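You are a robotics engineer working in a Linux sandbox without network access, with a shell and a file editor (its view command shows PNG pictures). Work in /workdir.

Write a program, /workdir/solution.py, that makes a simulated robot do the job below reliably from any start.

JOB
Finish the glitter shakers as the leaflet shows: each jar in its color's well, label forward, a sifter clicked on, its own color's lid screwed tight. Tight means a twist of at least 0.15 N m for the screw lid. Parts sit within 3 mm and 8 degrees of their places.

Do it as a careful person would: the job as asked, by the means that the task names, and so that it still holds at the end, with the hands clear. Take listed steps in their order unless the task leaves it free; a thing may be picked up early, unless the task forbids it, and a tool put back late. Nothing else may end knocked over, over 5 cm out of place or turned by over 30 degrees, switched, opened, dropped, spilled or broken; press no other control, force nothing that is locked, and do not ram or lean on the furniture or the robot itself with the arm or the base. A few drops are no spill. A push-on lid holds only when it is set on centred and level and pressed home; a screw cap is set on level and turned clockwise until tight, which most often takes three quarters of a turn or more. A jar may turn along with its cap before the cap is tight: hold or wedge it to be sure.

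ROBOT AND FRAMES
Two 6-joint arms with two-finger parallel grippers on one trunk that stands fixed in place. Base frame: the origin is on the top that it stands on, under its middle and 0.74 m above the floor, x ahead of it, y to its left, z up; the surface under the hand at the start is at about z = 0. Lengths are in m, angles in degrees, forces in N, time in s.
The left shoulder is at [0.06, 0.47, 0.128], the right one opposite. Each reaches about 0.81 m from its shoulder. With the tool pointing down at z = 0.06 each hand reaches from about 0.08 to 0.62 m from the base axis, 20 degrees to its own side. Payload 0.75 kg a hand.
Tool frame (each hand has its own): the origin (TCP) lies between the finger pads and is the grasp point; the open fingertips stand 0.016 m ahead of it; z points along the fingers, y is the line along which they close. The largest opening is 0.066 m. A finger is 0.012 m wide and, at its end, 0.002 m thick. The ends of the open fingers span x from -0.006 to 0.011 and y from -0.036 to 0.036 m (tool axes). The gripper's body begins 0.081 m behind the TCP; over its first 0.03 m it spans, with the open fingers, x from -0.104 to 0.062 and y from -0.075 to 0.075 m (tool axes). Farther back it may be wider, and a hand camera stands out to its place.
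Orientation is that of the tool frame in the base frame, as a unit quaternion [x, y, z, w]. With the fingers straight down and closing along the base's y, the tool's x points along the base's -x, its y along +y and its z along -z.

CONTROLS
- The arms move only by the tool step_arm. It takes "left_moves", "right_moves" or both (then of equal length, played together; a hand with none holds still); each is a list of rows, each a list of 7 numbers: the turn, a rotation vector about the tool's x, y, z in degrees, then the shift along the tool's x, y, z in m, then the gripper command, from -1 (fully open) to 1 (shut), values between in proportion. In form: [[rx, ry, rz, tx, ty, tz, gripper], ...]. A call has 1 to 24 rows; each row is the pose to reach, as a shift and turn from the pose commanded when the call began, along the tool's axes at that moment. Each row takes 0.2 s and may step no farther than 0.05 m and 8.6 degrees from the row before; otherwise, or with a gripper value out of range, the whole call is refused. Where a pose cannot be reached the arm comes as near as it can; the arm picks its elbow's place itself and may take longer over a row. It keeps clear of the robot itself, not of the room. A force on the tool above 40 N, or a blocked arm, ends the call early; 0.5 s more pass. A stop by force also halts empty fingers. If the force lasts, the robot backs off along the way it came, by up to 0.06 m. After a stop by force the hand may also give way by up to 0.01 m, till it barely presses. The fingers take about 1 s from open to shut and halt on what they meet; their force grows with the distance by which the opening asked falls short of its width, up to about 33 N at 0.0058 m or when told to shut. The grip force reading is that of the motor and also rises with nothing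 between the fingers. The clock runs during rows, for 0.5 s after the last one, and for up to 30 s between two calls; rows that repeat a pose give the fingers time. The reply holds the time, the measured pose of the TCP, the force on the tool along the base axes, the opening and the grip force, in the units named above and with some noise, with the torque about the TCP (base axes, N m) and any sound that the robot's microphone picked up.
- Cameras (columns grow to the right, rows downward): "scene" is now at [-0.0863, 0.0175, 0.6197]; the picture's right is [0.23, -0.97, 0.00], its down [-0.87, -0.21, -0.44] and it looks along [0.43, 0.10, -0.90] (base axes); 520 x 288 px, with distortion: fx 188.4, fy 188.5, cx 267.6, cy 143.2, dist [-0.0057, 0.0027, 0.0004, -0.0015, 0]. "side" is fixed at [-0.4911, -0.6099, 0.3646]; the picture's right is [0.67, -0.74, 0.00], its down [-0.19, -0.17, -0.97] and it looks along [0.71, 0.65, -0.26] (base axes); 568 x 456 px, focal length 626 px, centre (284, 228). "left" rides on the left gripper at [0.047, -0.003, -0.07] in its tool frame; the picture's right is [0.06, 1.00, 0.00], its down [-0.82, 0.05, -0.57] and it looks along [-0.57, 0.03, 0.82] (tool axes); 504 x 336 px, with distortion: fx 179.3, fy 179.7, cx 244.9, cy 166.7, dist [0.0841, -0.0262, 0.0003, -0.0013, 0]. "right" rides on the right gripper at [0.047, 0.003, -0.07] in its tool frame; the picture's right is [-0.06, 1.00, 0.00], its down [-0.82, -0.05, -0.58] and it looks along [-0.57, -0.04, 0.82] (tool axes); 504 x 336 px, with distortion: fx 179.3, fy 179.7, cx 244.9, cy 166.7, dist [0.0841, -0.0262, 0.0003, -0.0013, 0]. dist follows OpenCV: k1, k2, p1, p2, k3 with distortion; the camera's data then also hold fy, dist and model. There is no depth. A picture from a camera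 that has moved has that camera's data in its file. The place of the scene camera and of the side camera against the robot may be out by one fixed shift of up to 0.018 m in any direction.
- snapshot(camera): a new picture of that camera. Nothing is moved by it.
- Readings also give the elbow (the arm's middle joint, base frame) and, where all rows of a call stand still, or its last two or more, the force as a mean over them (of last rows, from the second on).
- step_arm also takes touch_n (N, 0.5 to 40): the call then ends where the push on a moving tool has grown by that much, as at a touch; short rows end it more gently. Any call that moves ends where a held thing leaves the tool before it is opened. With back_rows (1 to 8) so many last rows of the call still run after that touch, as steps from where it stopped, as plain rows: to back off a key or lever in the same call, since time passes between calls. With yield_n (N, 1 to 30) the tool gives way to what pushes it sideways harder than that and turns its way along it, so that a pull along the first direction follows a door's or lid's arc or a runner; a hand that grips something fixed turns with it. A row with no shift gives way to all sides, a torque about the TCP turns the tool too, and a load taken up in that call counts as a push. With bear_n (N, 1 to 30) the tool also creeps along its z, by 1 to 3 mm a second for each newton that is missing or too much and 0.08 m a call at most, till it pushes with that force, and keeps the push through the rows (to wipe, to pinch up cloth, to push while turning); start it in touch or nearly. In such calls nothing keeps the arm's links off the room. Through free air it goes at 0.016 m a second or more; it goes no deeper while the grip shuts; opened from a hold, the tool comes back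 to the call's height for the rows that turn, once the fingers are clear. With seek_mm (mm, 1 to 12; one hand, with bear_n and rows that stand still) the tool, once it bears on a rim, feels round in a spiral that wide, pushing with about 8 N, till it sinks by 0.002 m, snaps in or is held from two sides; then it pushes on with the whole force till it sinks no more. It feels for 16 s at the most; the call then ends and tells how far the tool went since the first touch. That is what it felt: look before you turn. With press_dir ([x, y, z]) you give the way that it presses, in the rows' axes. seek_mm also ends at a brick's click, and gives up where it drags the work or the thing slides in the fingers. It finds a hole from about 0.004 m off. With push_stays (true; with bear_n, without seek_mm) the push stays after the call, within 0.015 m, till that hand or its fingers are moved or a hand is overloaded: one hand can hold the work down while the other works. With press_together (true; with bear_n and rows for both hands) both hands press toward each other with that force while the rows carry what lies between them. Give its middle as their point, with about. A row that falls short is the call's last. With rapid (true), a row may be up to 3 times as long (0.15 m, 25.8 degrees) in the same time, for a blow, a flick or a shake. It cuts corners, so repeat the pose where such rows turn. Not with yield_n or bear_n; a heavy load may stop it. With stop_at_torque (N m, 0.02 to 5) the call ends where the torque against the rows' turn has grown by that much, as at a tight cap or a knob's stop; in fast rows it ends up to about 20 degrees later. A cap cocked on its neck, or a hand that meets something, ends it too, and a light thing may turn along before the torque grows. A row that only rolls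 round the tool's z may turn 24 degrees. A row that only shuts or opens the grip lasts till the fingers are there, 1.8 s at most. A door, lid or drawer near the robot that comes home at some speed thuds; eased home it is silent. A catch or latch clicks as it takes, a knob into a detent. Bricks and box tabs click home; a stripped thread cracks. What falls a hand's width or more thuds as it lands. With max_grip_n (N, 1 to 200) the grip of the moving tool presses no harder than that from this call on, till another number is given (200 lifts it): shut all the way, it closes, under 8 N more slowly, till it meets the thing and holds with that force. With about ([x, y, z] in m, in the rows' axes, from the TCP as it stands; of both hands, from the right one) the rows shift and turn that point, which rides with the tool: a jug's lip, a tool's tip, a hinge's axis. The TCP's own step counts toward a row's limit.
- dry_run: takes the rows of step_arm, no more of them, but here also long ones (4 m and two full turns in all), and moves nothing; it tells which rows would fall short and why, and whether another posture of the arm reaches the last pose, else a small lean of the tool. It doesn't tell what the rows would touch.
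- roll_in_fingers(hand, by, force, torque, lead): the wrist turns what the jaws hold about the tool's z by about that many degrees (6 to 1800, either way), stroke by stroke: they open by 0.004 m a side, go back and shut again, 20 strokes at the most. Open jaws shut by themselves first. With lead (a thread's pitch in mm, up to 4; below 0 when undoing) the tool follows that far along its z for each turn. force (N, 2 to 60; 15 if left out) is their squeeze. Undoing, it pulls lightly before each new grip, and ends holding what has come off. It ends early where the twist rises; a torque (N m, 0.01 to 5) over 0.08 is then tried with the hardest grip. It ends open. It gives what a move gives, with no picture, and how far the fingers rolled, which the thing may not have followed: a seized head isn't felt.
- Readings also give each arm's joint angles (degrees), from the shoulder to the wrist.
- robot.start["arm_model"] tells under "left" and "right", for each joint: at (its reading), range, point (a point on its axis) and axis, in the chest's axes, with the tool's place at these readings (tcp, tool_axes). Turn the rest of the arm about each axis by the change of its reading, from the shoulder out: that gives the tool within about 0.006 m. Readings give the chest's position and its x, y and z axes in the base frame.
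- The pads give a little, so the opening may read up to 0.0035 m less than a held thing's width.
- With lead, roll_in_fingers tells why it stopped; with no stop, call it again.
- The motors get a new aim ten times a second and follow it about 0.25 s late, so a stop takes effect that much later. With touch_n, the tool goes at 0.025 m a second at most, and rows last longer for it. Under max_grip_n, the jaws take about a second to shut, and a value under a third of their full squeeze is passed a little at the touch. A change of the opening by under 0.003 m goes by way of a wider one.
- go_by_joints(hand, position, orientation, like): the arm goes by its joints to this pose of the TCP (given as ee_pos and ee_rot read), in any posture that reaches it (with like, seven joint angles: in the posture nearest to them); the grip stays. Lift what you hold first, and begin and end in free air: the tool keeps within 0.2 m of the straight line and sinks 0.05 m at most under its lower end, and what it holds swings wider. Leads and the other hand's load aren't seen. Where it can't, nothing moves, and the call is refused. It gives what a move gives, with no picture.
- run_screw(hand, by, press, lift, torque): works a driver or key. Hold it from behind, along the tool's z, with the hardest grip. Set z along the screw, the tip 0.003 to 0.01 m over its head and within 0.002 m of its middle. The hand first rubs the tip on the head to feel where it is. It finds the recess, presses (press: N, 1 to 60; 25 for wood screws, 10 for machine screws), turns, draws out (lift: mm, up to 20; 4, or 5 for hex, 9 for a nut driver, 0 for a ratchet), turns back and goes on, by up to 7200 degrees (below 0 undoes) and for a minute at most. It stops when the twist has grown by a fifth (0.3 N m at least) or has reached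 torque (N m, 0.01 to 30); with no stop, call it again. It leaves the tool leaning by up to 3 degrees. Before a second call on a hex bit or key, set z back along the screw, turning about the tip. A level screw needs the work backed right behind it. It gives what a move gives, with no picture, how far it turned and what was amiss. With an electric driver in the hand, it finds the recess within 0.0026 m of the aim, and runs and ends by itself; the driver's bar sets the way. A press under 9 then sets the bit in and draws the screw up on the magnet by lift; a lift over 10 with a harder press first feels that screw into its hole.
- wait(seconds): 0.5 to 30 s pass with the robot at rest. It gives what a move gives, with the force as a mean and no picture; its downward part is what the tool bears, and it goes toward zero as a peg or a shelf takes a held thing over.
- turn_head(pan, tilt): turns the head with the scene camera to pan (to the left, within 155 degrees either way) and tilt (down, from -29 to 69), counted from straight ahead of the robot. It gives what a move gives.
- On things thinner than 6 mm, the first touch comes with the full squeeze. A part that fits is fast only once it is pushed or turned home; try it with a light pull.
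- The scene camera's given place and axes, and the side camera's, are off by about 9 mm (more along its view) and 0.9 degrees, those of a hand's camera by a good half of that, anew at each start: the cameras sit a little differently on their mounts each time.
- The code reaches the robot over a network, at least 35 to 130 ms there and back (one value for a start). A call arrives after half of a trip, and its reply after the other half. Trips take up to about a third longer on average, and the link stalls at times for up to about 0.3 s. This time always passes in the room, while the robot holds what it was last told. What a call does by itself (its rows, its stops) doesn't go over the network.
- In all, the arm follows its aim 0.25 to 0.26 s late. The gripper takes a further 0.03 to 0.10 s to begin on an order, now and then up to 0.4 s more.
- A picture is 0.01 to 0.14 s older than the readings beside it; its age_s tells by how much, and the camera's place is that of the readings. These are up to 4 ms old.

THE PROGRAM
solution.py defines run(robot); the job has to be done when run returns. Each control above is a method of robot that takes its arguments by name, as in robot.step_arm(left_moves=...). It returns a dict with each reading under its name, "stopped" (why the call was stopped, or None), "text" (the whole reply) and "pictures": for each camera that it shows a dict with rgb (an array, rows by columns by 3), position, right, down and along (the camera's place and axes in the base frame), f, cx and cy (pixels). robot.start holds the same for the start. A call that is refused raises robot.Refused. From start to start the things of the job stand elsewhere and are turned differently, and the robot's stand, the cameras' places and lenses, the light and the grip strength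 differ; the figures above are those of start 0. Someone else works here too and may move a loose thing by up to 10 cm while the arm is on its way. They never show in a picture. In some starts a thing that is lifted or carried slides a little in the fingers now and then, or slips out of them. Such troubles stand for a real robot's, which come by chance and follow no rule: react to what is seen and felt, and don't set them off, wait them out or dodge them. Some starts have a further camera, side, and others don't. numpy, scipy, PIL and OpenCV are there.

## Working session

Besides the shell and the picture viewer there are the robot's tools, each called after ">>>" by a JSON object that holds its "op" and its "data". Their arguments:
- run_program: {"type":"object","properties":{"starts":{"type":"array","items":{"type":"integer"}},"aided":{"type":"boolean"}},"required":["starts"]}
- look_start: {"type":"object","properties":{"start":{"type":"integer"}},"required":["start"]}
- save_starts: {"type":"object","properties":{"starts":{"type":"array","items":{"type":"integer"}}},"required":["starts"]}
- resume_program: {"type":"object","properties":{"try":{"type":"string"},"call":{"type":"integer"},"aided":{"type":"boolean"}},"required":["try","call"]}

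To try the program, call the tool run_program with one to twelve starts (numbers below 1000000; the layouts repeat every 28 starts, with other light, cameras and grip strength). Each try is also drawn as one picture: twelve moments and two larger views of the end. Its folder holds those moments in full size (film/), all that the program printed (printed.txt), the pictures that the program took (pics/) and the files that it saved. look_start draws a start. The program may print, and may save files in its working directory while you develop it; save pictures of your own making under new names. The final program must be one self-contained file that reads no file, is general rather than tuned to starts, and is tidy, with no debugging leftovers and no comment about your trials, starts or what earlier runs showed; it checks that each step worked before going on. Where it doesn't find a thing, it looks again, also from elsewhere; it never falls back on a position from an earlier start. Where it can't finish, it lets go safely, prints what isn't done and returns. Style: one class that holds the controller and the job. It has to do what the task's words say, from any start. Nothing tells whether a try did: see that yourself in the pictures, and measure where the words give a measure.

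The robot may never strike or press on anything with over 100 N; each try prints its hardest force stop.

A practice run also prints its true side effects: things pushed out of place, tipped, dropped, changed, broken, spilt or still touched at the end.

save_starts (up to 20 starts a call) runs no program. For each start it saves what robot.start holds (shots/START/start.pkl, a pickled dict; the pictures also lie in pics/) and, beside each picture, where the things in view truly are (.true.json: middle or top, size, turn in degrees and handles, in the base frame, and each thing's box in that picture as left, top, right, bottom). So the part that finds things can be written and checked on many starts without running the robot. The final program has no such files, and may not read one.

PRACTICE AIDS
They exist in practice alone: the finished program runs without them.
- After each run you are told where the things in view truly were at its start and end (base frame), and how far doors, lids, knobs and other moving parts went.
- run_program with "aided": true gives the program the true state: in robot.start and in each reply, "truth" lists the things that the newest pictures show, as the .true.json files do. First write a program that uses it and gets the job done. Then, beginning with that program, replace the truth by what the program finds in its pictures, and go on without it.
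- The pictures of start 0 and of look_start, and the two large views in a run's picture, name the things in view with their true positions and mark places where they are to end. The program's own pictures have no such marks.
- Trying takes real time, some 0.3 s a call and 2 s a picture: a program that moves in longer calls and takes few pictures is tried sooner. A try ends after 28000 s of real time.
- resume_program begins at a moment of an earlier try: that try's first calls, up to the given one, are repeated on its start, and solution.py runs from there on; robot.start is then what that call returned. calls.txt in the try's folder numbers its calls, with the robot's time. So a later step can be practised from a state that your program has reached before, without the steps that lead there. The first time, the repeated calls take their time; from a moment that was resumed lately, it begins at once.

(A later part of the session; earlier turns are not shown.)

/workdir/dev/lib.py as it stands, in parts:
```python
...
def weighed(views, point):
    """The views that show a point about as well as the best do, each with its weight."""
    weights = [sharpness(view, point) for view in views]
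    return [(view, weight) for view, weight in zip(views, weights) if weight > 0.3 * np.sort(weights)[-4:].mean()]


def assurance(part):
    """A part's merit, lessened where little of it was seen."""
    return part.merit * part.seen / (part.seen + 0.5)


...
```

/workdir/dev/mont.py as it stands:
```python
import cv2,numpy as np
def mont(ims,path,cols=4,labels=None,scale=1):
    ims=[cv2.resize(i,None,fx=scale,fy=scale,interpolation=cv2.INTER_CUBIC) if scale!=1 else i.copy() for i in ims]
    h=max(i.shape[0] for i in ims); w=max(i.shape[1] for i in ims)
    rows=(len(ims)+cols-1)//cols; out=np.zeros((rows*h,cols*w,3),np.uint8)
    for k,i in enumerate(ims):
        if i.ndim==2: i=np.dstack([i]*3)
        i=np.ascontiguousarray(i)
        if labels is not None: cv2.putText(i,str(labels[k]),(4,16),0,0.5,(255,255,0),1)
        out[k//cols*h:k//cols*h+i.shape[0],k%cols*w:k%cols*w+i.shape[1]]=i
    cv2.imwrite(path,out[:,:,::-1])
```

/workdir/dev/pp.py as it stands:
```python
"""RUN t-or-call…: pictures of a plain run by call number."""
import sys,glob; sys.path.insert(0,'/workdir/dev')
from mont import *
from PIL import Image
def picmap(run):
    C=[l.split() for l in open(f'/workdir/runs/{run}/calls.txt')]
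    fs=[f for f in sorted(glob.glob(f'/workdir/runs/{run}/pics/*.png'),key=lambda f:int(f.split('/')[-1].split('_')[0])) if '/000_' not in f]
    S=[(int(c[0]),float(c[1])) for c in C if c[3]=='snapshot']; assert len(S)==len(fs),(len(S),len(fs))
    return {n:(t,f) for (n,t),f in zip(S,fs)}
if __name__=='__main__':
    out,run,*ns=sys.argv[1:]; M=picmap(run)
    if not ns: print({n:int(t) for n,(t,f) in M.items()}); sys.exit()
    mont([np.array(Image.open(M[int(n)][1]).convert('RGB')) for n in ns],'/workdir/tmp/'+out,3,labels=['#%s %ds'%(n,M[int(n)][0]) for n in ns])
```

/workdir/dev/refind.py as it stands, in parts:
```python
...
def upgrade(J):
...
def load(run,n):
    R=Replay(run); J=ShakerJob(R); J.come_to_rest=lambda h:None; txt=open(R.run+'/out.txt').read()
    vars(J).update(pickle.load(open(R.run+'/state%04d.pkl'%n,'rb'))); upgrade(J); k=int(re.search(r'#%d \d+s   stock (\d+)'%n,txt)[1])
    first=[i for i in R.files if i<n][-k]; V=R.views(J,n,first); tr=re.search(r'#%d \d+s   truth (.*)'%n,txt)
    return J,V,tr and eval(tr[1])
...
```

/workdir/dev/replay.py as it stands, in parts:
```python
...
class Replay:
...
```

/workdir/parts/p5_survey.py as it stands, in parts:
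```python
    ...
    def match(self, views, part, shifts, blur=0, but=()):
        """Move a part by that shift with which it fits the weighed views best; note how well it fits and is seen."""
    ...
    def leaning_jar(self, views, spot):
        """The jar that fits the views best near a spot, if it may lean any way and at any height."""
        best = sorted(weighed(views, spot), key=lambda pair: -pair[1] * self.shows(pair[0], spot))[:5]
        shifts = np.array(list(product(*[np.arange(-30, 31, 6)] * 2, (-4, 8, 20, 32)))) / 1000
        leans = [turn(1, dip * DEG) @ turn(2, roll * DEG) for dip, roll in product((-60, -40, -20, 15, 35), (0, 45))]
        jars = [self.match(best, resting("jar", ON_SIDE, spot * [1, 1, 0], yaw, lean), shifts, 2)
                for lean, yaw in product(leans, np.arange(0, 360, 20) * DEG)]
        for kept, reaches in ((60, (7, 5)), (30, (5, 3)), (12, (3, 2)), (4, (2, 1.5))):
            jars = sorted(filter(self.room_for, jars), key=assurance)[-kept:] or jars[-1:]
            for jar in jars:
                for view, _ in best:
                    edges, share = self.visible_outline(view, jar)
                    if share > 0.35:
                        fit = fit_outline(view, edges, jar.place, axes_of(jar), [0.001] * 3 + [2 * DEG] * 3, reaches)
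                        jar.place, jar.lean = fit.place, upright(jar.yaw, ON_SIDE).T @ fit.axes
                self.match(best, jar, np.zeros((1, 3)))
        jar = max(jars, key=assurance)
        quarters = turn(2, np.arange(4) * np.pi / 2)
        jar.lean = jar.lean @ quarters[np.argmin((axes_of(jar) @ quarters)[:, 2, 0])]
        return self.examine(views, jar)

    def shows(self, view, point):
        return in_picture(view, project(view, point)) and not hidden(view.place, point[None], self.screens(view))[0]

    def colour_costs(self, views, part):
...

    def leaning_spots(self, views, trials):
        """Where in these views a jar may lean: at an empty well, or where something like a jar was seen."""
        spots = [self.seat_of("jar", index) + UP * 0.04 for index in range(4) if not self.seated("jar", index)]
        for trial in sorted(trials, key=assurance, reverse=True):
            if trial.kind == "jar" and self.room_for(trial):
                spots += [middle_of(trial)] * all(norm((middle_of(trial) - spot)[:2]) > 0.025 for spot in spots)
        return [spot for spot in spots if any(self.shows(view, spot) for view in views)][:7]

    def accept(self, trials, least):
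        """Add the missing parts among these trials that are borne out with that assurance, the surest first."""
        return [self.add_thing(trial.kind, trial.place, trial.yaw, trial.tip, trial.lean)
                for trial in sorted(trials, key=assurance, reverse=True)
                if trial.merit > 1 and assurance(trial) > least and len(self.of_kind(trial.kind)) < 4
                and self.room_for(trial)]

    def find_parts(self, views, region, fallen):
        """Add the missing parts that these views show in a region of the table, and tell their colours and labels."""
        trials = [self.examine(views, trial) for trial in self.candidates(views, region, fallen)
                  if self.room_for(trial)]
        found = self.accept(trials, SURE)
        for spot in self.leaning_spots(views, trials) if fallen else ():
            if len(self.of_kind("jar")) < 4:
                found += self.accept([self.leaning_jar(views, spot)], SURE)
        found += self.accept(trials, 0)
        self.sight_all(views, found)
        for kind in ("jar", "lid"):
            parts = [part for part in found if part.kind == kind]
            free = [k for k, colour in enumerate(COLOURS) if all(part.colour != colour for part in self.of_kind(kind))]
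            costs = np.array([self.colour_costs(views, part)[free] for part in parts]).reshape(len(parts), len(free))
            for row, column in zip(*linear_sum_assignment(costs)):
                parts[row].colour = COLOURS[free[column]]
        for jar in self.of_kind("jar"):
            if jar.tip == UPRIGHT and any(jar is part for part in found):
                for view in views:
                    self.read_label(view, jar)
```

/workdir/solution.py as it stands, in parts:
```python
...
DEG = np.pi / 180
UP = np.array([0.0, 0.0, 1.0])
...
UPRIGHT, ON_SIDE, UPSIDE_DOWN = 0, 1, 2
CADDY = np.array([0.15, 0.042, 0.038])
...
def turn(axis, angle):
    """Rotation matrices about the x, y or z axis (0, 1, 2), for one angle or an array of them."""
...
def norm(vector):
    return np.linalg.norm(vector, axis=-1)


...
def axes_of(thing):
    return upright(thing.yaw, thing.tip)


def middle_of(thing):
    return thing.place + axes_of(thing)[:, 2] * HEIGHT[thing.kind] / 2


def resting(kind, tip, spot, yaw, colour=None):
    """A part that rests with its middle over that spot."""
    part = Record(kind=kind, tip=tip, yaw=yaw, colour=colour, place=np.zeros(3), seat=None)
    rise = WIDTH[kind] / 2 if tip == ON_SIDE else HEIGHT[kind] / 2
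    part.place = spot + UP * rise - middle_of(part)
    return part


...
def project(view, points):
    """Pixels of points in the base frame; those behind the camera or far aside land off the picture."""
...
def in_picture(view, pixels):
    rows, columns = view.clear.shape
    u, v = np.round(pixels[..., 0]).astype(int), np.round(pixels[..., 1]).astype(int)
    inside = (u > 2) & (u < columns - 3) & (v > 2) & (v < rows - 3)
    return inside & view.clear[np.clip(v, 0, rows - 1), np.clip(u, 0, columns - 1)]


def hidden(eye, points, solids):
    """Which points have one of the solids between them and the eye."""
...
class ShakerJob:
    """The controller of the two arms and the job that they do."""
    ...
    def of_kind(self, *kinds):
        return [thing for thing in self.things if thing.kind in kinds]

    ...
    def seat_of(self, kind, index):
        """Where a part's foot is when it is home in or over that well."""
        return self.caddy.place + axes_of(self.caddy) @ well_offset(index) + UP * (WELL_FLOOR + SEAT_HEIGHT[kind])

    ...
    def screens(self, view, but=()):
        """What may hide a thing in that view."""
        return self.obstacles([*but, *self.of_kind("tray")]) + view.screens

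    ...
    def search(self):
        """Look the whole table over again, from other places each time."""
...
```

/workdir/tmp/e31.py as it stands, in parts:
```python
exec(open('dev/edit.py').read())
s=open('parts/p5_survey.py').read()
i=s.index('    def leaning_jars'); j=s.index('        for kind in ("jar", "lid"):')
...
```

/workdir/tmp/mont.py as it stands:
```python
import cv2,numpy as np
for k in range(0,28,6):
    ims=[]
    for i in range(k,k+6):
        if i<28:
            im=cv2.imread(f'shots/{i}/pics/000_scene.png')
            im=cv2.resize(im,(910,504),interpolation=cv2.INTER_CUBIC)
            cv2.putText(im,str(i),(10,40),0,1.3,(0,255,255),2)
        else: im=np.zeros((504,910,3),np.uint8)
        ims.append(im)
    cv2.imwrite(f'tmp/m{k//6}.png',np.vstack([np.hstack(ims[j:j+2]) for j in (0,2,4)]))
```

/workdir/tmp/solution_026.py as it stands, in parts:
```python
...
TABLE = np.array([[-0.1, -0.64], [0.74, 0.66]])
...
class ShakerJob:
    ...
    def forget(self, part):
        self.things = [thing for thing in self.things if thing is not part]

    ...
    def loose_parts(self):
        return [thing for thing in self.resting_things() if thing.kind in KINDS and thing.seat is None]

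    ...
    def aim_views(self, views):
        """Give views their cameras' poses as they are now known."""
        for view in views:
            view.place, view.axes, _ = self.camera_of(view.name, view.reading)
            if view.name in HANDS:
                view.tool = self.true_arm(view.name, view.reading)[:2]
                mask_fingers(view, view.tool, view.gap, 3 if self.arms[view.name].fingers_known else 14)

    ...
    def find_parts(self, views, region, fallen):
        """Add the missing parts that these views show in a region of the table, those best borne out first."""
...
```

```bash
cd /workdir; export OMP_NUM_THREADS=1; cat > tmp/e32.py <<'EOF'
s=open('parts/p5_survey.py').read()
i=s.index('    def leaning_spots'); j=s.index('    def accept')
s=s[:i]+'''    def propped_jars(self, views):
        """Rough trials of a jar that leans against the caddy, all along its sides."""
        frame, shifts = axes_of(self.caddy), np.array(list(product(*[np.arange(-15, 16, 5)] * 2, (-3, 3)))) / 1000
        sides = [([x, side * (CADDY[1] + 0.022), 0], -side * np.pi / 2) for x in np.linspace(-0.15, 0.15, 11)
                 for side in (-1, 1)]
        sides += [([side * (CADDY[0] + 0.022), y, 0], (1 + side) * np.pi / 2) for y in (-0.03, 0, 0.03)
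                  for side in (-1, 1)]
        for at, inward in sides:
            spot = self.caddy.place + frame @ at
            best = self.clearest(views, spot + UP * 0.045)[:3]
            for dip, aside in product((-50, -38, -22, 35), (-30, 0, 30)):
                yaw = self.caddy.yaw + inward + aside * DEG + np.pi * (dip > 0)
                yield self.match(best, resting("jar", ON_SIDE, spot, yaw, turn(1, dip * DEG)), shifts, 1)

    def leaning_spots(self, views, trials):
        """Where in these views a jar may lean: on the caddy, in an empty well, or where something like one was seen."""
        wells = [resting("jar", UPRIGHT, self.seat_of("jar", index), 0) for index in range(4)]
        propped, likes = (sorted(jars, key=assurance, reverse=True)
                          for jars in (self.propped_jars(views), (jar for jar in trials if jar.kind == "jar")))
        spots = []
        for jars, count in ((propped, 3), (wells, 4), (likes, 2)):
            count += len(spots)
            for spot in map(middle_of, filter(self.room_for, jars)):
                if len(spots) < count and self.clearest(views, spot) and all(norm(spot - s) > 0.025 for s in spots):
                    spots.append(spot)
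        return spots

'''+s[j:]
s=s.replace('''        best = sorted(weighed(views, spot), key=lambda pair: -pair[1] * self.shows(pair[0], spot))[:5]
''','''        best = self.clearest(views, spot)[:5]
''')
s=s.replace('''    def shows(self, view, point):
        return in_picture(view, project(view, point)) and not hidden(view.place, point[None], self.screens(view))[0]
''','''    def clearest(self, views, point):
        """The weighed views in which nothing hides a point, the best first."""
        views = [view for view in views if in_picture(view, project(view, point))
                 and not hidden(view.place, point[None], self.screens(view))[0]]
        return sorted(weighed(views, point), key=lambda pair: -pair[1]) if views else []
''')
s=s.replace("for spot in self.leaning_spots(views, trials) if fallen else ():",'for spot in self.leaning_spots(views, trials) if fallen and len(self.of_kind("jar")) < 4 else ():')
open('parts/p5_survey.py','w').write(s)
EOF
python3 tmp/e32.py && python3 dev/build.py; cp tmp/solution_026.py solution.py
cat > dev/t39.py <<'EOF'
from refind import *
np.set_printoptions(precision=3,suppress=True,linewidth=200)
for st in sys.argv[1:]:
    run='027_start'+st; R=Replay(run); txt=open(R.run+'/out.txt').read()
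    n=int(sorted(glob.glob(R.run+'/state*.pkl'))[-1][-8:-4])
    J=ShakerJob(R); J.come_to_rest=lambda h:None; vars(J).update(pickle.load(open(R.run+'/state%04d.pkl'%n,'rb')))
    m,k=map(int,re.search(r'#(\d+) \d+s   stock (\d+)',txt).groups()); c=np.array(eval(re.search(r'truth (.*)',txt)[1])[0][1])
    V=R.views(J,m,[i for i in R.files if i<m][-k]); t0=time.process_time()
    S=J.leaning_spots(V,[]); t1=time.process_time(); d=[int(norm(s-c)*1e3) for s in S]; l=J.leaning_jar(V,S[np.argmin(d)])
    print(st,k,d,'%.0fs'%(t1-t0),'%.2f'%assurance(l),((middle_of(l)-c)*1e3).round(),'tilt %.0f'%(np.arccos(axes_of(l)[2,2])/DEG),flush=True)
EOF
cd dev; (timeout 150 python3 t39.py 274 275 276 > ../tmp/a0.txt 2>&1 &  timeout 150 python3 t39.py 277 278 279 > ../tmp/a1.txt 2>&1; wait); cat ../tmp/a0.txt ../tmp/a1.txt
```

```text
274 4 [5, 210, 186, 65, 98, 159, 227] 6s 1.59 [ 2. -1.  1.] tilt 46
275 4 [3, 193, 56, 111, 69, 87, 144] 6s 1.46 [-1. -2.  1.] tilt 45
276 4 [2, 42, 175, 126, 73, 72, 124] 6s 1.23 [-1.  1.  2.] tilt 44
277 4 [3, 27, 115, 142, 83, 63, 107] 5s 1.42 [-0.  0.  2.] tilt 39
278 4 [3, 222, 269, 68, 112, 175, 244] 6s 1.51 [1. 2. 0.] tilt 47
279 4 [6, 145, 66, 89, 58, 96, 159] 5s 1.34 [-3.  2.  2.] tilt 35
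```

```bash
cd /workdir/dev; export OMP_NUM_THREADS=1; python3 pp.py f.png 026_start279 491 516 539 823 839 852; cat > t40.py <<'EOF'
import importlib.util, sys
from refind import *
sp=importlib.util.spec_from_file_location('old','/workdir/tmp/solution_026.py'); old=importlib.util.module_from_spec(sp); sp.loader.exec_module(old)
for run in sys.argv[1:]:
    R=Replay(run); f=sorted(glob.glob(R.run+'/state*.pkl'))[0]; n=int(f[-8:-4]); out=[]
    for cls in (ShakerJob, old.ShakerJob):
        J=cls(R); J.come_to_rest=lambda h:None; vars(J).update(pickle.load(open(f,'rb'))); upgrade(J)
        V=R.views(J,n); J.aim_views(V)
        for p in J.loose_parts(): J.forget(p)
        J.find_parts(V,TABLE,False); out.append(J.loose_parts())
    print(run,[len(o) for o in out],all(a.kind==b.kind and a.colour==b.colour for a,b in zip(*out)),max(norm(a.place-b.place) for a,b in zip(*out)),max(np.abs(a.label-b.label).max() for a,b in zip(*out)),flush=True)
EOF
(timeout 150 python3 t40.py 025_start254 025_start241 > ../tmp/a0.txt 2>&1 &  timeout 150 python3 t40.py 025_start356 025_start245 > ../tmp/a1.txt 2>&1; wait); cat ../tmp/a0.txt ../tmp/a1.txt
```

```text
025_start254 [12, 12] True 8.227404320814059e-16 2.0872192862952943e-14
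025_start241 [12, 12] True 5.484569359880194e-16 2.220446049250313e-14
025_start356 [12, 12] True 5.317394135829441e-15 4.3298697960381105e-14
025_start245 [12, 12] True 1.565828185044805e-15 8.603361079106975e-15
```

View /workdir/tmp/f.png

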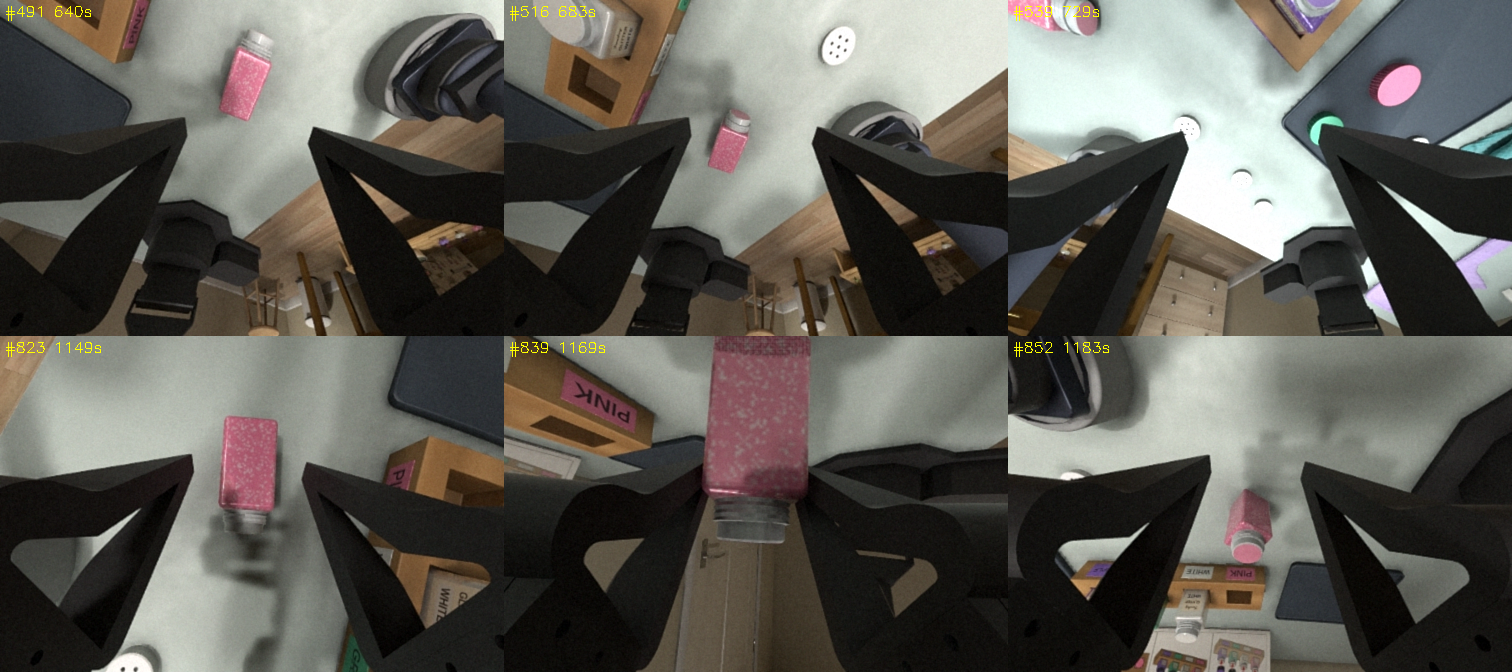

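```bash
cd /workdir; md5sum solution.py tmp/solution_026.py; ls runs | tail -3; sed -n '/def approach/,/return True/p' parts/p8_steps.py; sed -n '/def leaning_jar/,/def colour_costs/p;/def propped_jars/,/for kind in ("jar", "lid")/p' parts/p5_survey.py; awk 'length>120{print FILENAME": "FNR}' parts/*.py
```

```text
e8176f88c4699d1f1e8113334f3a9fee  solution.py
e8176f88c4699d1f1e8113334f3a9fee  tmp/solution_026.py
027_start277
027_start278
027_start279
    def approach(self, part, grip):
        """Bring the open fingers round a part; False if a close look shows that this grip no longer suits."""
        hand, hover = grip.hand, HOVER[part.kind]
        self.set_gap(hand, grip.gap)
        place, axes = self.grip_pose(grip, part)
        way = place + UP * hover - np.outer(np.linspace(0, 1.3 * hover, 5), axes[:, 2] * [1, 1, 0])
        clear = self.clearance(hand, way[1:], np.tile(axes, (4, 1, 1)), grip.gap) > 0.004
        view = self.view_from(hand, (way[np.argmin(np.r_[clear, False])], axes))
        if not self.locate(view, part, 0.016):
            part.spoilt.append(grip)
            self.miss(part)
        if self.is_wrong_way_up(view, part):
            over = resting(part.kind, UPSIDE_DOWN - part.tip, self.floor_under(part), part.yaw)
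            self.set_place(part, over.place, over.yaw, over.tip, 0.003)
            return False
        for thing in self.of_kind("tray") + self.loose_parts():
            if thing is not part and distance_to(solids_of(thing), middle_of(part)) < 0.04:
                self.locate(view, thing, 0.005)
        place, axes = self.grip_pose(grip, part)
        if self.grip_room(hand, part, place, axes, grip.gap) < 0:
            return False
        self.settle(hand, place + UP * hover * 0.8, axes, within=0.001)
        part.spoilt.append(grip)
        left = self.lower(hand, place, axes, [hover * 0.35, 0.001])
        if left > 0.007 or left > 0.004 and self.lower(hand, place, axes, [-0.003]) > 0.004:
            raise Trouble(f"the fingers met something on their way down to the {part.kind}", part.place)
        self.settle(hand, place, axes, within=0.0005)
        return True
    def leaning_jar(self, views, spot):
        """The jar that fits the views best near a spot, if it may lean any way and at any height."""
        best = self.clearest(views, spot)[:5]
        shifts = np.array(list(product(*[np.arange(-30, 31, 6)] * 2, (-4, 8, 20, 32)))) / 1000
        leans = [turn(1, dip * DEG) @ turn(2, roll * DEG) for dip, roll in product((-60, -40, -20, 15, 35), (0, 45))]
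        jars = [self.match(best, resting("jar", ON_SIDE, spot * [1, 1, 0], yaw, lean), shifts, 2)
                for lean, yaw in product(leans, np.arange(0, 360, 20) * DEG)]
        for kept, reaches in ((60, (7, 5)), (30, (5, 3)), (12, (3, 2)), (4, (2, 1.5))):
            jars = sorted(filter(self.room_for, jars), key=assurance)[-kept:] or jars[-1:]
            for jar in jars:
                for view, _ in best:
                    edges, share = self.visible_outline(view, jar)
                    if share > 0.35:
                        fit = fit_outline(view, edges, jar.place, axes_of(jar), [0.001] * 3 + [2 * DEG] * 3, reaches)
                        jar.place, jar.lean = fit.place, upright(jar.yaw, ON_SIDE).T @ fit.axes
                self.match(best, jar, np.zeros((1, 3)))
        jar = max(jars, key=assurance)
        quarters = turn(2, np.arange(4) * np.pi / 2)
        jar.lean = jar.lean @ quarters[np.argmin((axes_of(jar) @ quarters)[:, 2, 0])]
        return self.examine(views, jar)

    def clearest(self, views, point):
        """The weighed views in which nothing hides a point, the best first."""
        views = [view for view in views if in_picture(view, project(view, point))
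                 and not hidden(view.place, point[None], self.screens(view))[0]]
        return sorted(weighed(views, point), key=lambda pair: -pair[1]) if views else []

    def colour_costs(self, views, part):
    def propped_jars(self, views):
        """Rough trials of a jar that leans against the caddy, all along its sides."""
        frame, shifts = axes_of(self.caddy), np.array(list(product(*[np.arange(-15, 16, 5)] * 2, (-3, 3)))) / 1000
        sides = [([x, side * (CADDY[1] + 0.022), 0], -side * np.pi / 2) for x in np.linspace(-0.15, 0.15, 11)
                 for side in (-1, 1)]
        sides += [([side * (CADDY[0] + 0.022), y, 0], (1 + side) * np.pi / 2) for y in (-0.03, 0, 0.03)
                  for side in (-1, 1)]
        for at, inward in sides:
            spot = self.caddy.place + frame @ at
            best = self.clearest(views, spot + UP * 0.045)[:3]
            for dip, aside in product((-50, -38, -22, 35), (-30, 0, 30)):
                yaw = self.caddy.yaw + inward + aside * DEG + np.pi * (dip > 0)
                yield self.match(best, resting("jar", ON_SIDE, spot, yaw, turn(1, dip * DEG)), shifts, 1)

    def leaning_spots(self, views, trials):
        """Where in these views a jar may lean: on the caddy, in an empty well, or where something like one was seen."""
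        wells = [resting("jar", UPRIGHT, self.seat_of("jar", index), 0) for index in range(4)]
        propped, likes = (sorted(jars, key=assurance, reverse=True)
                          for jars in (self.propped_jars(views), (jar for jar in trials if jar.kind == "jar")))
        spots = []
        for jars, count in ((propped, 3), (wells, 4), (likes, 2)):
            count += len(spots)
            for spot in map(middle_of, filter(self.room_for, jars)):
                if len(spots) < count and self.clearest(views, spot) and all(norm(spot - s) > 0.025 for s in spots):
                    spots.append(spot)
        return spots

    def accept(self, trials, least):
        """Add the missing parts among these trials that are borne out with that assurance, the surest first."""
        return [self.add_thing(trial.kind, trial.place, trial.yaw, trial.tip, trial.lean)
                for trial in sorted(trials, key=assurance, reverse=True)
                if trial.merit > 1 and assurance(trial) > least and len(self.of_kind(trial.kind)) < 4
                and self.room_for(trial)]

    def find_parts(self, views, region, fallen):
        """Add the missing parts that these views show in a region of the table, and tell their colours and labels."""
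        trials = [self.examine(views, trial) for trial in self.candidates(views, region, fallen)
                  if self.room_for(trial)]
        found = self.accept(trials, SURE)
        for spot in self.leaning_spots(views, trials) if fallen and len(self.of_kind("jar")) < 4 else ():
            if len(self.of_kind("jar")) < 4:
                found += self.accept([self.leaning_jar(views, spot)], SURE)
        found += self.accept(trials, 0)
        self.sight_all(views, found)
        for kind in ("jar", "lid"):
```

```bash
cd /workdir; export OMP_NUM_THREADS=1; cp parts_026/p8_steps.py parts/p8_steps.py; python3 dev/build.py && rm -rf parts_028 && cp -r parts parts_028 && cp solution.py tmp/solution_028.py
python3 - <<'EOF'
import ast,re,runpy
s=open('solution.py').read(); t=ast.parse(s)
names=[n.name for n in ast.walk(t) if isinstance(n,ast.FunctionDef)]
print('unused:',[n for n in names if len(re.findall(r'\b%s\b'%n,s))<2 and n not in('run','__init__')])
print('unknown methods:',set(re.findall(r'self\.(\w+)\(',s))-set(names))
print('long lines:',sum(len(l)>120 for l in s.splitlines()),'| file reads:',re.findall(r'open\(|pickle|truth',s))
print(callable(runpy.run_path('solution.py')['run']))
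EOF
md5sum solution.py
```

```text
unused: []
unknown methods: set()
long lines: 0 | file reads: []
True
164973ff32992fdb97e8e3905b930fed  solution.py
```

>>> {"op": "run_program", "data": {"starts": [285,286,287,288,289,290,291,292]}}

```text
start 285: the program ran to its end; ended at 1186 s after 901 calls; force stops 0; side effects: none; picture: runs/028_start285/film.png
truly, at the start (base frame, m): shaker caddy middle [0.28, 0.05, 0.019], turned -90.0 degrees; glitter jar middle [0.329, 0.354, 0.048], turned 34.0 degrees; glitter jar middle [0.186, 0.083, 0.044], turned -160.0 degrees; glitter jar middle [0.094, 0.126, 0.044], turned -95.0 degrees; glitter jar middle [0.369, 0.132, 0.044], turned -108.0 degrees; sifter middle [0.054, -0.102, 0.005], turned 73.0 degrees; screw lid middle [0.206, -0.201, 0.015], turned 155.0 degrees; sifter middle [0.179, -0.03, 0.005], turned -23.0 degrees; screw lid middle [0.366, -0.251, 0.015], turned -65.0 degrees; sifter middle [0.378, -0.072, 0.005], turned 142.0 degrees; screw lid middle [0.138, -0.121, 0.011], turned 77.0 degrees; sifter middle [0.425, 0.052, 0.005], turned -33.0 degrees; screw lid middle [0.285, -0.279, 0.015], turned 68.0 degrees; shaker leaflet middle [0.57, 0.05, 0.133], turned -90.0 degrees; lid tray middle [0.315, -0.235, 0.005], turned -90.0 degrees; jar tray middle [0.291, 0.361, 0.005], turned -72.0 degrees
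truly, at the end (base frame, m): shaker caddy middle [0.28, 0.05, 0.019], turned -90.0 degrees; glitter jar middle [0.281, 0.158, 0.054], turned -93.0 degrees; glitter jar middle [0.28, 0.087, 0.054], turned -91.0 degrees; glitter jar middle [0.28, 0.014, 0.054], turned -94.0 degrees; glitter jar middle [0.28, -0.058, 0.054], turned -91.0 degrees; sifter middle [0.28, -0.058, 0.094], turned 46.0 degrees; screw lid middle [0.281, 0.158, 0.091], turned 46.0 degrees; sifter middle [0.28, 0.087, 0.094], turned -30.0 degrees; screw lid middle [0.28, 0.087, 0.091], turned 160.0 degrees; sifter middle [0.28, 0.014, 0.094], turned -168.0 degrees; screw lid middle [0.28, 0.014, 0.091], turned -112.0 degrees; sifter middle [0.281, 0.158, 0.094], turned -46.0 degrees; screw lid middle [0.28, -0.058, 0.091], turned -101.0 degrees; purple sock middle [0.233, -0.79, 0.004], its own corners (two of the hem, then the upper outer ends) [[0.332, -0.682, 0.005], [0.179, -0.752, 0.005], [0.168, -0.927, 0.006], [0.225, -0.927, 0.007]], the middle of its top edge [0.251, -0.767, 0.001], 100% lying open; purple sock middle [0.013, -0.79, 0.004], its own corners (two of the hem, then the upper outer ends) [[0.112, -0.683, 0.005], [-0.041, -0.752, 0.005], [-0.052, -0.927, 0.006], [0.005, -0.927, 0.007]], the middle of its top edge [0.031, -0.767, 0.001], 100% lying open; teal t-shirt middle [0.393, -0.47, 0.032], its own corners (two of the hem, then the upper outer ends) [[0.314, -0.475, 0.001], [0.386, -0.466, 0.001], [0.443, -0.569, 0.001], [0.338, -0.394, 0.001]], the middle of its top edge [0.477, -0.493, 0.005], 20% lying open
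All four shakers are finished.

start 286: the program ran to its end; ended at 1280 s after 963 calls; force stops 0; side effects: none; picture: runs/028_start286/film.png
truly, at the start (base frame, m): shaker caddy middle [0.318, -0.038, 0.019], turned -86.0 degrees; glitter jar middle [0.118, -0.06, 0.044], turned -30.0 degrees; glitter jar middle [0.223, 0.245, 0.044], turned 26.0 degrees; glitter jar middle [0.408, 0.284, 0.048], turned 96.0 degrees; glitter jar middle [0.134, 0.172, 0.044], turned -172.0 degrees; sifter middle [0.211, -0.035, 0.005], turned -18.0 degrees; screw lid middle [0.21, -0.159, 0.011], turned 162.0 degrees; sifter middle [0.25, -0.295, 0.009], turned -62.0 degrees; screw lid middle [0.336, -0.367, 0.015], turned -19.0 degrees; sifter middle [0.42, -0.346, 0.009], turned -147.0 degrees; screw lid middle [0.558, -0.385, 0.011], turned -170.0 degrees; sifter middle [0.256, -0.46, 0.005], turned -103.0 degrees; screw lid middle [0.466, -0.166, 0.011], turned 99.0 degrees; lid tray middle [0.356, -0.337, 0.005], turned -88.0 degrees; shaker leaflet middle [0.62, -0.05, 0.133], turned -90.0 degrees; jar tray middle [0.385, 0.252, 0.005], turned -86.0 degrees
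truly, at the end (base frame, m): shaker caddy middle [0.318, -0.037, 0.019], turned -86.0 degrees; glitter jar middle [0.309, 0.07, 0.054], turned -88.0 degrees; glitter jar middle [0.315, -0.002, 0.054], turned -87.0 degrees; glitter jar middle [0.322, -0.073, 0.054], turned -87.0 degrees; glitter jar middle [0.327, -0.145, 0.054], turned -87.0 degrees; sifter middle [0.315, -0.002, 0.094], turned 23.0 degrees; screw lid middle [0.309, 0.07, 0.091], turned 10.0 degrees; sifter middle [0.322, -0.073, 0.094], turned -46.0 degrees; screw lid middle [0.315, -0.002, 0.091], turned -139.0 degrees; sifter middle [0.327, -0.145, 0.094], turned -120.0 degrees; screw lid middle [0.322, -0.073, 0.091], turned 70.0 degrees; sifter middle [0.309, 0.07, 0.094], turned -106.0 degrees; screw lid middle [0.327, -0.145, 0.091], turned -76.0 degrees; purple sock middle [0.283, -0.89, 0.004], its own corners (two of the hem, then the upper outer ends) [[0.382, -0.782, 0.005], [0.229, -0.852, 0.005], [0.218, -1.027, 0.006], [0.275, -1.027, 0.007]], the middle of its top edge [0.301, -0.867, 0.001], 100% lying open; purple sock middle [0.063, -0.89, 0.004], its own corners (two of the hem, then the upper outer ends) [[0.162, -0.783, 0.005], [0.009, -0.852, 0.005], [-0.002, -1.027, 0.006], [0.055, -1.027, 0.007]], the middle of its top edge [0.081, -0.867, 0.001], 100% lying open; teal t-shirt middle [0.443, -0.57, 0.032], its own corners (two of the hem, then the upper outer ends) [[0.364, -0.575, 0.001], [0.436, -0.566, 0.001], [0.493, -0.669, 0.001], [0.388, -0.494, 0.001]], the middle of its top edge [0.527, -0.593, 0.005], 20% lying open
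All four shakers are finished.

start 287: the program ran to its end; ended at 1372 s after 1027 calls; force stops 0; side effects: none; picture: runs/028_start287/film.png
truly, at the start (base frame, m): shaker caddy middle [0.232, 0.064, 0.019], turned -86.0 degrees; glitter jar middle [0.343, 0.415, 0.048], turned -92.0 degrees; glitter jar middle [0.269, 0.352, 0.048], turned 87.0 degrees; glitter jar middle [0.324, 0.178, 0.044], turned 94.0 degrees; glitter jar middle [0.141, 0.358, 0.044], turned -81.0 degrees; sifter middle [0.099, -0.331, 0.005], turned 65.0 degrees; screw lid middle [0.018, -0.21, 0.011], turned -59.0 degrees; sifter middle [0.2, -0.356, 0.005], turned -39.0 degrees; screw lid middle [0.473, -0.274, 0.011], turned 55.0 degrees; sifter middle [0.148, -0.228, 0.009], turned 101.0 degrees; screw lid middle [0.092, -0.087, 0.011], turned 119.0 degrees; sifter middle [0.356, -0.004, 0.005], turned 96.0 degrees; screw lid middle [0.303, -0.31, 0.015], turned -45.0 degrees; teal t-shirt middle [0.343, -0.471, 0.032], its own corners (two of the hem, then the upper outer ends) [[0.264, -0.475, 0.001], [0.336, -0.467, 0.001], [0.392, -0.569, 0.001], [0.288, -0.394, 0.001]], the middle of its top edge [0.427, -0.493, 0.005], 20% lying open; shaker leaflet middle [0.526, 0.091, 0.133], turned -91.0 degrees; lid tray middle [0.265, -0.235, 0.005], turned -90.0 degrees
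truly, at the end (base frame, m): shaker caddy middle [0.233, 0.064, 0.019], turned -86.0 degrees; glitter jar middle [0.226, 0.17, 0.054], turned -86.0 degrees; glitter jar middle [0.23, 0.099, 0.054], turned -90.0 degrees; glitter jar middle [0.235, 0.028, 0.054], turned -90.0 degrees; glitter jar middle [0.24, -0.044, 0.054], turned -90.0 degrees; sifter middle [0.226, 0.17, 0.094], turned 140.0 degrees; screw lid middle [0.226, 0.17, 0.091], turned 81.0 degrees; sifter middle [0.23, 0.099, 0.094], turned 161.0 degrees; screw lid middle [0.23, 0.099, 0.091], turned -100.0 degrees; sifter middle [0.24, -0.044, 0.094], turned 157.0 degrees; screw lid middle [0.235, 0.028, 0.091], turned -82.0 degrees; sifter middle [0.235, 0.028, 0.094], turned 75.0 degrees; screw lid middle [0.24, -0.044, 0.091], turned 122.0 degrees; purple sock middle [0.183, -0.79, 0.004], its own corners (two of the hem, then the upper outer ends) [[0.282, -0.683, 0.005], [0.128, -0.752, 0.005], [0.118, -0.927, 0.006], [0.175, -0.927, 0.007]], the middle of its top edge [0.201, -0.767, 0.001], 100% lying open; purple sock middle [-0.037, -0.79, 0.004], its own corners (two of the hem, then the upper outer ends) [[0.062, -0.683, 0.005], [-0.092, -0.752, 0.005], [-0.102, -0.927, 0.006], [-0.045, -0.927, 0.007]], the middle of its top edge [-0.019, -0.767, 0.001], 100% lying open; teal t-shirt middle [0.343, -0.471, 0.032], its own corners (two of the hem, then the upper outer ends) [[0.264, -0.475, 0.001], [0.336, -0.467, 0.001], [0.392, -0.569, 0.001], [0.288, -0.394, 0.001]], the middle of its top edge [0.427, -0.493, 0.005], 20% lying open
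All four shakers are finished.

start 288: the program ran to its end; ended at 1318 s after 996 calls; force stops 0; side effects: none; picture: runs/028_start288/film.png
truly, at the start (base frame, m): shaker caddy middle [0.33, 0.05, 0.019], turned -90.0 degrees; glitter jar middle [0.335, 0.501, 0.044], turned 82.0 degrees; glitter jar middle [0.474, 0.163, 0.044], turned 155.0 degrees; glitter jar middle [0.374, 0.307, 0.048], turned -37.0 degrees; glitter jar middle [0.193, 0.278, 0.044], turned 34.0 degrees; sifter middle [0.473, -0.055, 0.005], turned 171.0 degrees; screw lid middle [0.088, -0.275, 0.011], turned 51.0 degrees; sifter middle [0.168, -0.027, 0.005], turned -97.0 degrees; screw lid middle [0.286, -0.305, 0.015], turned 15.0 degrees; sifter middle [0.638, -0.208, 0.005], turned 74.0 degrees; screw lid middle [0.392, -0.214, 0.015], turned 13.0 degrees; sifter middle [0.414, -0.096, 0.005], turned -101.0 degrees; screw lid middle [0.256, -0.201, 0.015], turned 7.0 degrees; lid tray middle [0.365, -0.235, 0.005], turned -90.0 degrees; shaker leaflet middle [0.627, 0.061, 0.133], turned -90.0 degrees; jar tray middle [0.36, 0.335, 0.005], turned -90.0 degrees
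truly, at the end (base frame, m): shaker caddy middle [0.33, 0.05, 0.019], turned -90.0 degrees; glitter jar middle [0.331, 0.158, 0.054], turned -94.0 degrees; glitter jar middle [0.331, 0.086, 0.054], turned -94.0 degrees; glitter jar middle [0.33, 0.013, 0.054], turned -91.0 degrees; glitter jar middle [0.33, -0.058, 0.054], turned -92.0 degrees; sifter middle [0.331, 0.158, 0.094], turned -131.0 degrees; screw lid middle [0.331, 0.158, 0.091], turned -141.0 degrees; sifter middle [0.33, -0.058, 0.094], turned -113.0 degrees; screw lid middle [0.331, 0.086, 0.091], turned -156.0 degrees; sifter middle [0.331, 0.086, 0.094], turned -89.0 degrees; screw lid middle [0.33, 0.013, 0.091], turned -47.0 degrees; sifter middle [0.33, 0.013, 0.094], turned 111.0 degrees; screw lid middle [0.33, -0.058, 0.091], turned -145.0 degrees; purple sock middle [0.063, -0.79, 0.004], its own corners (two of the hem, then the upper outer ends) [[0.162, -0.683, 0.005], [0.009, -0.752, 0.005], [-0.002, -0.927, 0.006], [0.055, -0.927, 0.007]], the middle of its top edge [0.081, -0.767, 0.001], 100% lying open; purple sock middle [0.283, -0.79, 0.004], its own corners (two of the hem, then the upper outer ends) [[0.382, -0.682, 0.005], [0.229, -0.752, 0.005], [0.218, -0.927, 0.006], [0.275, -0.927, 0.007]], the middle of its top edge [0.301, -0.767, 0.001], 100% lying open; teal t-shirt middle [0.443, -0.47, 0.032], its own corners (two of the hem, then the upper outer ends) [[0.364, -0.475, 0.001], [0.436, -0.466, 0.001], [0.493, -0.569, 0.001], [0.388, -0.394, 0.001]], the middle of its top edge [0.527, -0.493, 0.005], 20% lying open
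All four shakers are finished.

start 289: the program ran to its end; ended at 1635 s after 1259 calls; force stops 0; side effects: none; picture: runs/028_start289/film.png
truly, at the start (base frame, m): shaker caddy middle [0.244, 0.133, 0.019], turned 156.0 degrees; glitter jar middle [0.222, 0.439, 0.053], turned 3.0 degrees; glitter jar middle [0.264, 0.458, 0.048], turned 8.0 degrees; glitter jar middle [0.299, 0.358, 0.048], turned -149.0 degrees; glitter jar middle [0.435, 0.302, 0.044], turned -15.0 degrees; sifter middle [0.405, -0.033, 0.005], turned 39.0 degrees; screw lid middle [0.205, -0.345, 0.011], turned 178.0 degrees; sifter middle [0.428, -0.207, 0.009], turned 86.0 degrees; screw lid middle [0.323, -0.027, 0.011], turned 112.0 degrees; sifter middle [0.519, -0.253, 0.005], turned 111.0 degrees; screw lid middle [0.271, -0.182, 0.015], turned -6.0 degrees; sifter middle [0.297, -0.119, 0.009], turned -109.0 degrees; screw lid middle [0.344, -0.192, 0.015], turned 99.0 degrees; lid tray middle [0.315, -0.185, 0.005], turned -90.0 degrees; shaker leaflet middle [0.57, 0.1, 0.133], turned -90.0 degrees; teal t-shirt middle [0.393, -0.42, 0.032], its own corners (two of the hem, then the upper outer ends) [[0.314, -0.425, 0.001], [0.386, -0.416, 0.001], [0.443, -0.519, 0.001], [0.338, -0.344, 0.001]], the middle of its top edge [0.477, -0.443, 0.005], 20% lying open
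truly, at the end (base frame, m): shaker caddy middle [0.244, 0.132, 0.019], turned 156.0 degrees; glitter jar middle [0.343, 0.089, 0.054], turned 152.0 degrees; glitter jar middle [0.277, 0.118, 0.054], turned 155.0 degrees; glitter jar middle [0.211, 0.147, 0.054], turned 152.0 degrees; glitter jar middle [0.146, 0.175, 0.054], turned 156.0 degrees; sifter middle [0.343, 0.089, 0.094], turned 69.0 degrees; screw lid middle [0.343, 0.089, 0.091], turned 38.0 degrees; sifter middle [0.277, 0.118, 0.094], turned 147.0 degrees; screw lid middle [0.277, 0.118, 0.091], turned -71.0 degrees; sifter middle [0.211, 0.147, 0.094], turned 167.0 degrees; screw lid middle [0.211, 0.147, 0.091], turned -159.0 degrees; sifter middle [0.146, 0.175, 0.094], turned -124.0 degrees; screw lid middle [0.146, 0.175, 0.091], turned -66.0 degrees; purple sock middle [0.233, -0.74, 0.004], its own corners (two of the hem, then the upper outer ends) [[0.332, -0.632, 0.005], [0.179, -0.702, 0.005], [0.168, -0.877, 0.006], [0.225, -0.877, 0.007]], the middle of its top edge [0.251, -0.717, 0.001], 100% lying open; purple sock middle [0.013, -0.74, 0.004], its own corners (two of the hem, then the upper outer ends) [[0.112, -0.633, 0.005], [-0.041, -0.702, 0.005], [-0.052, -0.877, 0.006], [0.005, -0.877, 0.007]], the middle of its top edge [0.031, -0.717, 0.001], 100% lying open
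Trying again, as the jar isn't where it was.
Trying again, as the jar isn't where it was.
All four shakers are finished.

start 290: the program ran to its end; ended at 1513 s after 1139 calls; force stops 0; side effects: none; picture: runs/028_start290/film.png
truly, at the start (base frame, m): shaker caddy middle [0.233, 0.102, 0.019], turned -5.0 degrees; glitter jar middle [0.299, 0.251, 0.048], turned -155.0 degrees; glitter jar middle [0.313, 0.517, 0.044], turned -20.0 degrees; glitter jar middle [0.175, 0.324, 0.044], turned 164.0 degrees; glitter jar middle [0.446, 0.37, 0.044], turned -62.0 degrees; sifter middle [0.251, -0.295, 0.009], turned -40.0 degrees; screw lid middle [0.381, -0.081, 0.011], turned 134.0 degrees; sifter middle [0.576, -0.274, 0.005], turned 23.0 degrees; screw lid middle [0.268, -0.058, 0.011], turned 61.0 degrees; sifter middle [0.181, -0.04, 0.005], turned 122.0 degrees; screw lid middle [0.138, -0.13, 0.011], turned 25.0 degrees; sifter middle [0.515, -0.219, 0.005], turned -94.0 degrees; screw lid middle [0.409, -0.302, 0.015], turned -163.0 degrees; lid tray middle [0.315, -0.235, 0.005], turned -90.0 degrees; jar tray middle [0.32, 0.313, 0.005], turned -86.0 degrees; shaker leaflet middle [0.57, 0.05, 0.133], turned -90.0 degrees
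truly, at the end (base frame, m): shaker caddy middle [0.233, 0.101, 0.019], turned -5.0 degrees; glitter jar middle [0.125, 0.11, 0.054], turned -9.0 degrees; glitter jar middle [0.197, 0.104, 0.054], turned -8.0 degrees; glitter jar middle [0.269, 0.098, 0.054], turned -7.0 degrees; glitter jar middle [0.341, 0.092, 0.054], turned -8.0 degrees; sifter middle [0.341, 0.092, 0.094], turned 4.0 degrees; screw lid middle [0.125, 0.11, 0.091], turned 16.0 degrees; sifter middle [0.125, 0.11, 0.094], turned 15.0 degrees; screw lid middle [0.197, 0.104, 0.091], turned -122.0 degrees; sifter middle [0.197, 0.104, 0.094], turned 121.0 degrees; screw lid middle [0.269, 0.098, 0.091], turned -117.0 degrees; sifter middle [0.269, 0.098, 0.094], turned 94.0 degrees; screw lid middle [0.341, 0.092, 0.091], turned -7.0 degrees; purple sock middle [0.233, -0.79, 0.004], its own corners (two of the hem, then the upper outer ends) [[0.332, -0.682, 0.005], [0.179, -0.752, 0.005], [0.168, -0.927, 0.006], [0.225, -0.927, 0.007]], the middle of its top edge [0.251, -0.767, 0.001], 100% lying open; purple sock middle [0.013, -0.79, 0.004], its own corners (two of the hem, then the upper outer ends) [[0.112, -0.683, 0.005], [-0.041, -0.752, 0.005], [-0.052, -0.927, 0.006], [0.005, -0.927, 0.007]], the middle of its top edge [0.031, -0.767, 0.001], 100% lying open; teal t-shirt middle [0.393, -0.47, 0.032], its own corners (two of the hem, then the upper outer ends) [[0.314, -0.475, 0.001], [0.386, -0.466, 0.001], [0.443, -0.569, 0.001], [0.338, -0.394, 0.001]], the middle of its top edge [0.477, -0.493, 0.005], 20% lying open
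Trying again, as the lid isn't where it was.
All four shakers are finished.

start 291: the program ran to its end; ended at 1498 s after 1103 calls; force stops 0; side effects: none; picture: runs/028_start291/film.png
truly, at the start (base frame, m): shaker caddy middle [0.33, 0.05, 0.019], turned -90.0 degrees; glitter jar middle [0.416, 0.099, 0.044], turned 126.0 degrees; glitter jar middle [0.463, 0.171, 0.044], turned -156.0 degrees; glitter jar middle [0.139, 0.037, 0.044], turned -74.0 degrees; glitter jar middle [0.372, 0.303, 0.048], turned -57.0 degrees; sifter middle [0.217, 0.01, 0.005], turned 171.0 degrees; screw lid middle [0.47, -0.01, 0.011], turned -177.0 degrees; sifter middle [0.271, -0.263, 0.009], turned -104.0 degrees; screw lid middle [0.614, -0.218, 0.011], turned -80.0 degrees; sifter middle [0.481, 0.108, 0.005], turned -98.0 degrees; screw lid middle [0.116, -0.294, 0.011], turned 55.0 degrees; sifter middle [0.439, -0.111, 0.005], turned 109.0 degrees; screw lid middle [0.064, -0.118, 0.011], turned 10.0 degrees; jar tray middle [0.377, 0.336, 0.005], turned -83.0 degrees; lid tray middle [0.365, -0.235, 0.005], turned -90.0 degrees; shaker leaflet middle [0.62, 0.05, 0.133], turned -90.0 degrees
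truly, at the end (base frame, m): shaker caddy middle [0.33, 0.05, 0.019], turned -90.0 degrees; glitter jar middle [0.331, 0.158, 0.054], turned -93.0 degrees; glitter jar middle [0.331, 0.086, 0.054], turned -94.0 degrees; glitter jar middle [0.33, 0.014, 0.054], turned -92.0 degrees; glitter jar middle [0.331, -0.058, 0.054], turned -93.0 degrees; sifter middle [0.331, 0.086, 0.094], turned -176.0 degrees; screw lid middle [0.331, 0.158, 0.091], turned 53.0 degrees; sifter middle [0.331, -0.058, 0.094], turned -93.0 degrees; screw lid middle [0.331, 0.086, 0.091], turned -70.0 degrees; sifter middle [0.331, 0.158, 0.094], turned -93.0 degrees; screw lid middle [0.33, 0.014, 0.091], turned 46.0 degrees; sifter middle [0.33, 0.014, 0.094], turned -80.0 degrees; screw lid middle [0.331, -0.058, 0.091], turned 166.0 degrees; purple sock middle [0.063, -0.79, 0.004], its own corners (two of the hem, then the upper outer ends) [[0.162, -0.683, 0.005], [0.009, -0.752, 0.005], [-0.002, -0.927, 0.006], [0.055, -0.927, 0.007]], the middle of its top edge [0.081, -0.767, 0.001], 100% lying open; purple sock middle [0.283, -0.79, 0.004], its own corners (two of the hem, then the upper outer ends) [[0.382, -0.682, 0.005], [0.229, -0.752, 0.005], [0.218, -0.927, 0.006], [0.275, -0.927, 0.007]], the middle of its top edge [0.301, -0.767, 0.001], 100% lying open
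All four shakers are finished.

start 292: the program ran to its end; ended at 1576 s after 1203 calls; force stops 0; side effects: none; picture: runs/028_start292/film.png
truly, at the start (base frame, m): shaker caddy middle [0.346, 0.1, 0.019], turned 104.0 degrees; glitter jar middle [0.255, 0.353, 0.048], turned -41.0 degrees; glitter jar middle [0.104, 0.094, 0.044], turned -124.0 degrees; glitter jar middle [0.291, 0.45, 0.048], turned -164.0 degrees; glitter jar middle [0.509, 0.372, 0.044], turned 30.0 degrees; sifter middle [0.091, -0.28, 0.005], turned 106.0 degrees; screw lid middle [0.22, -0.22, 0.015], turned 178.0 degrees; sifter middle [0.354, -0.172, 0.009], turned -152.0 degrees; screw lid middle [0.196, -0.124, 0.015], turned -47.0 degrees; sifter middle [0.112, -0.006, 0.005], turned -100.0 degrees; screw lid middle [0.081, -0.21, 0.011], turned 152.0 degrees; sifter middle [0.194, -0.013, 0.005], turned 39.0 degrees; screw lid middle [0.561, -0.189, 0.011], turned -53.0 degrees; lid tray middle [0.315, -0.185, 0.005], turned -90.0 degrees; shaker leaflet middle [0.57, 0.1, 0.133], turned -90.0 degrees; jar tray middle [0.31, 0.385, 0.005], turned -90.0 degrees
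truly, at the end (base frame, m): shaker caddy middle [0.346, 0.1, 0.019], turned 104.0 degrees; glitter jar middle [0.372, -0.005, 0.054], turned 100.0 degrees; glitter jar middle [0.355, 0.065, 0.054], turned 100.0 degrees; glitter jar middle [0.338, 0.135, 0.054], turned 100.0 degrees; glitter jar middle [0.32, 0.205, 0.054], turned 100.0 degrees; sifter middle [0.355, 0.065, 0.094], turned 118.0 degrees; screw lid middle [0.372, -0.005, 0.091], turned -121.0 degrees; sifter middle [0.372, -0.005, 0.094], turned 95.0 degrees; screw lid middle [0.355, 0.065, 0.091], turned 55.0 degrees; sifter middle [0.32, 0.205, 0.094], turned -87.0 degrees; screw lid middle [0.338, 0.135, 0.091], turned 43.0 degrees; sifter middle [0.338, 0.135, 0.094], turned 72.0 degrees; screw lid middle [0.32, 0.205, 0.091], turned -70.0 degrees; purple sock middle [0.233, -0.74, 0.004], its own corners (two of the hem, then the upper outer ends) [[0.332, -0.632, 0.005], [0.179, -0.702, 0.005], [0.168, -0.877, 0.006], [0.225, -0.877, 0.007]], the middle of its top edge [0.251, -0.717, 0.001], 100% lying open; purple sock middle [0.013, -0.74, 0.004], its own corners (two of the hem, then the upper outer ends) [[0.112, -0.633, 0.005], [-0.041, -0.702, 0.005], [-0.052, -0.877, 0.006], [0.005, -0.877, 0.007]], the middle of its top edge [0.031, -0.717, 0.001], 100% lying open
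Trying again, as the pink jar didn't go into its well.
Trying again, as the sifter isn't where it was.
All four shakers are finished.
```

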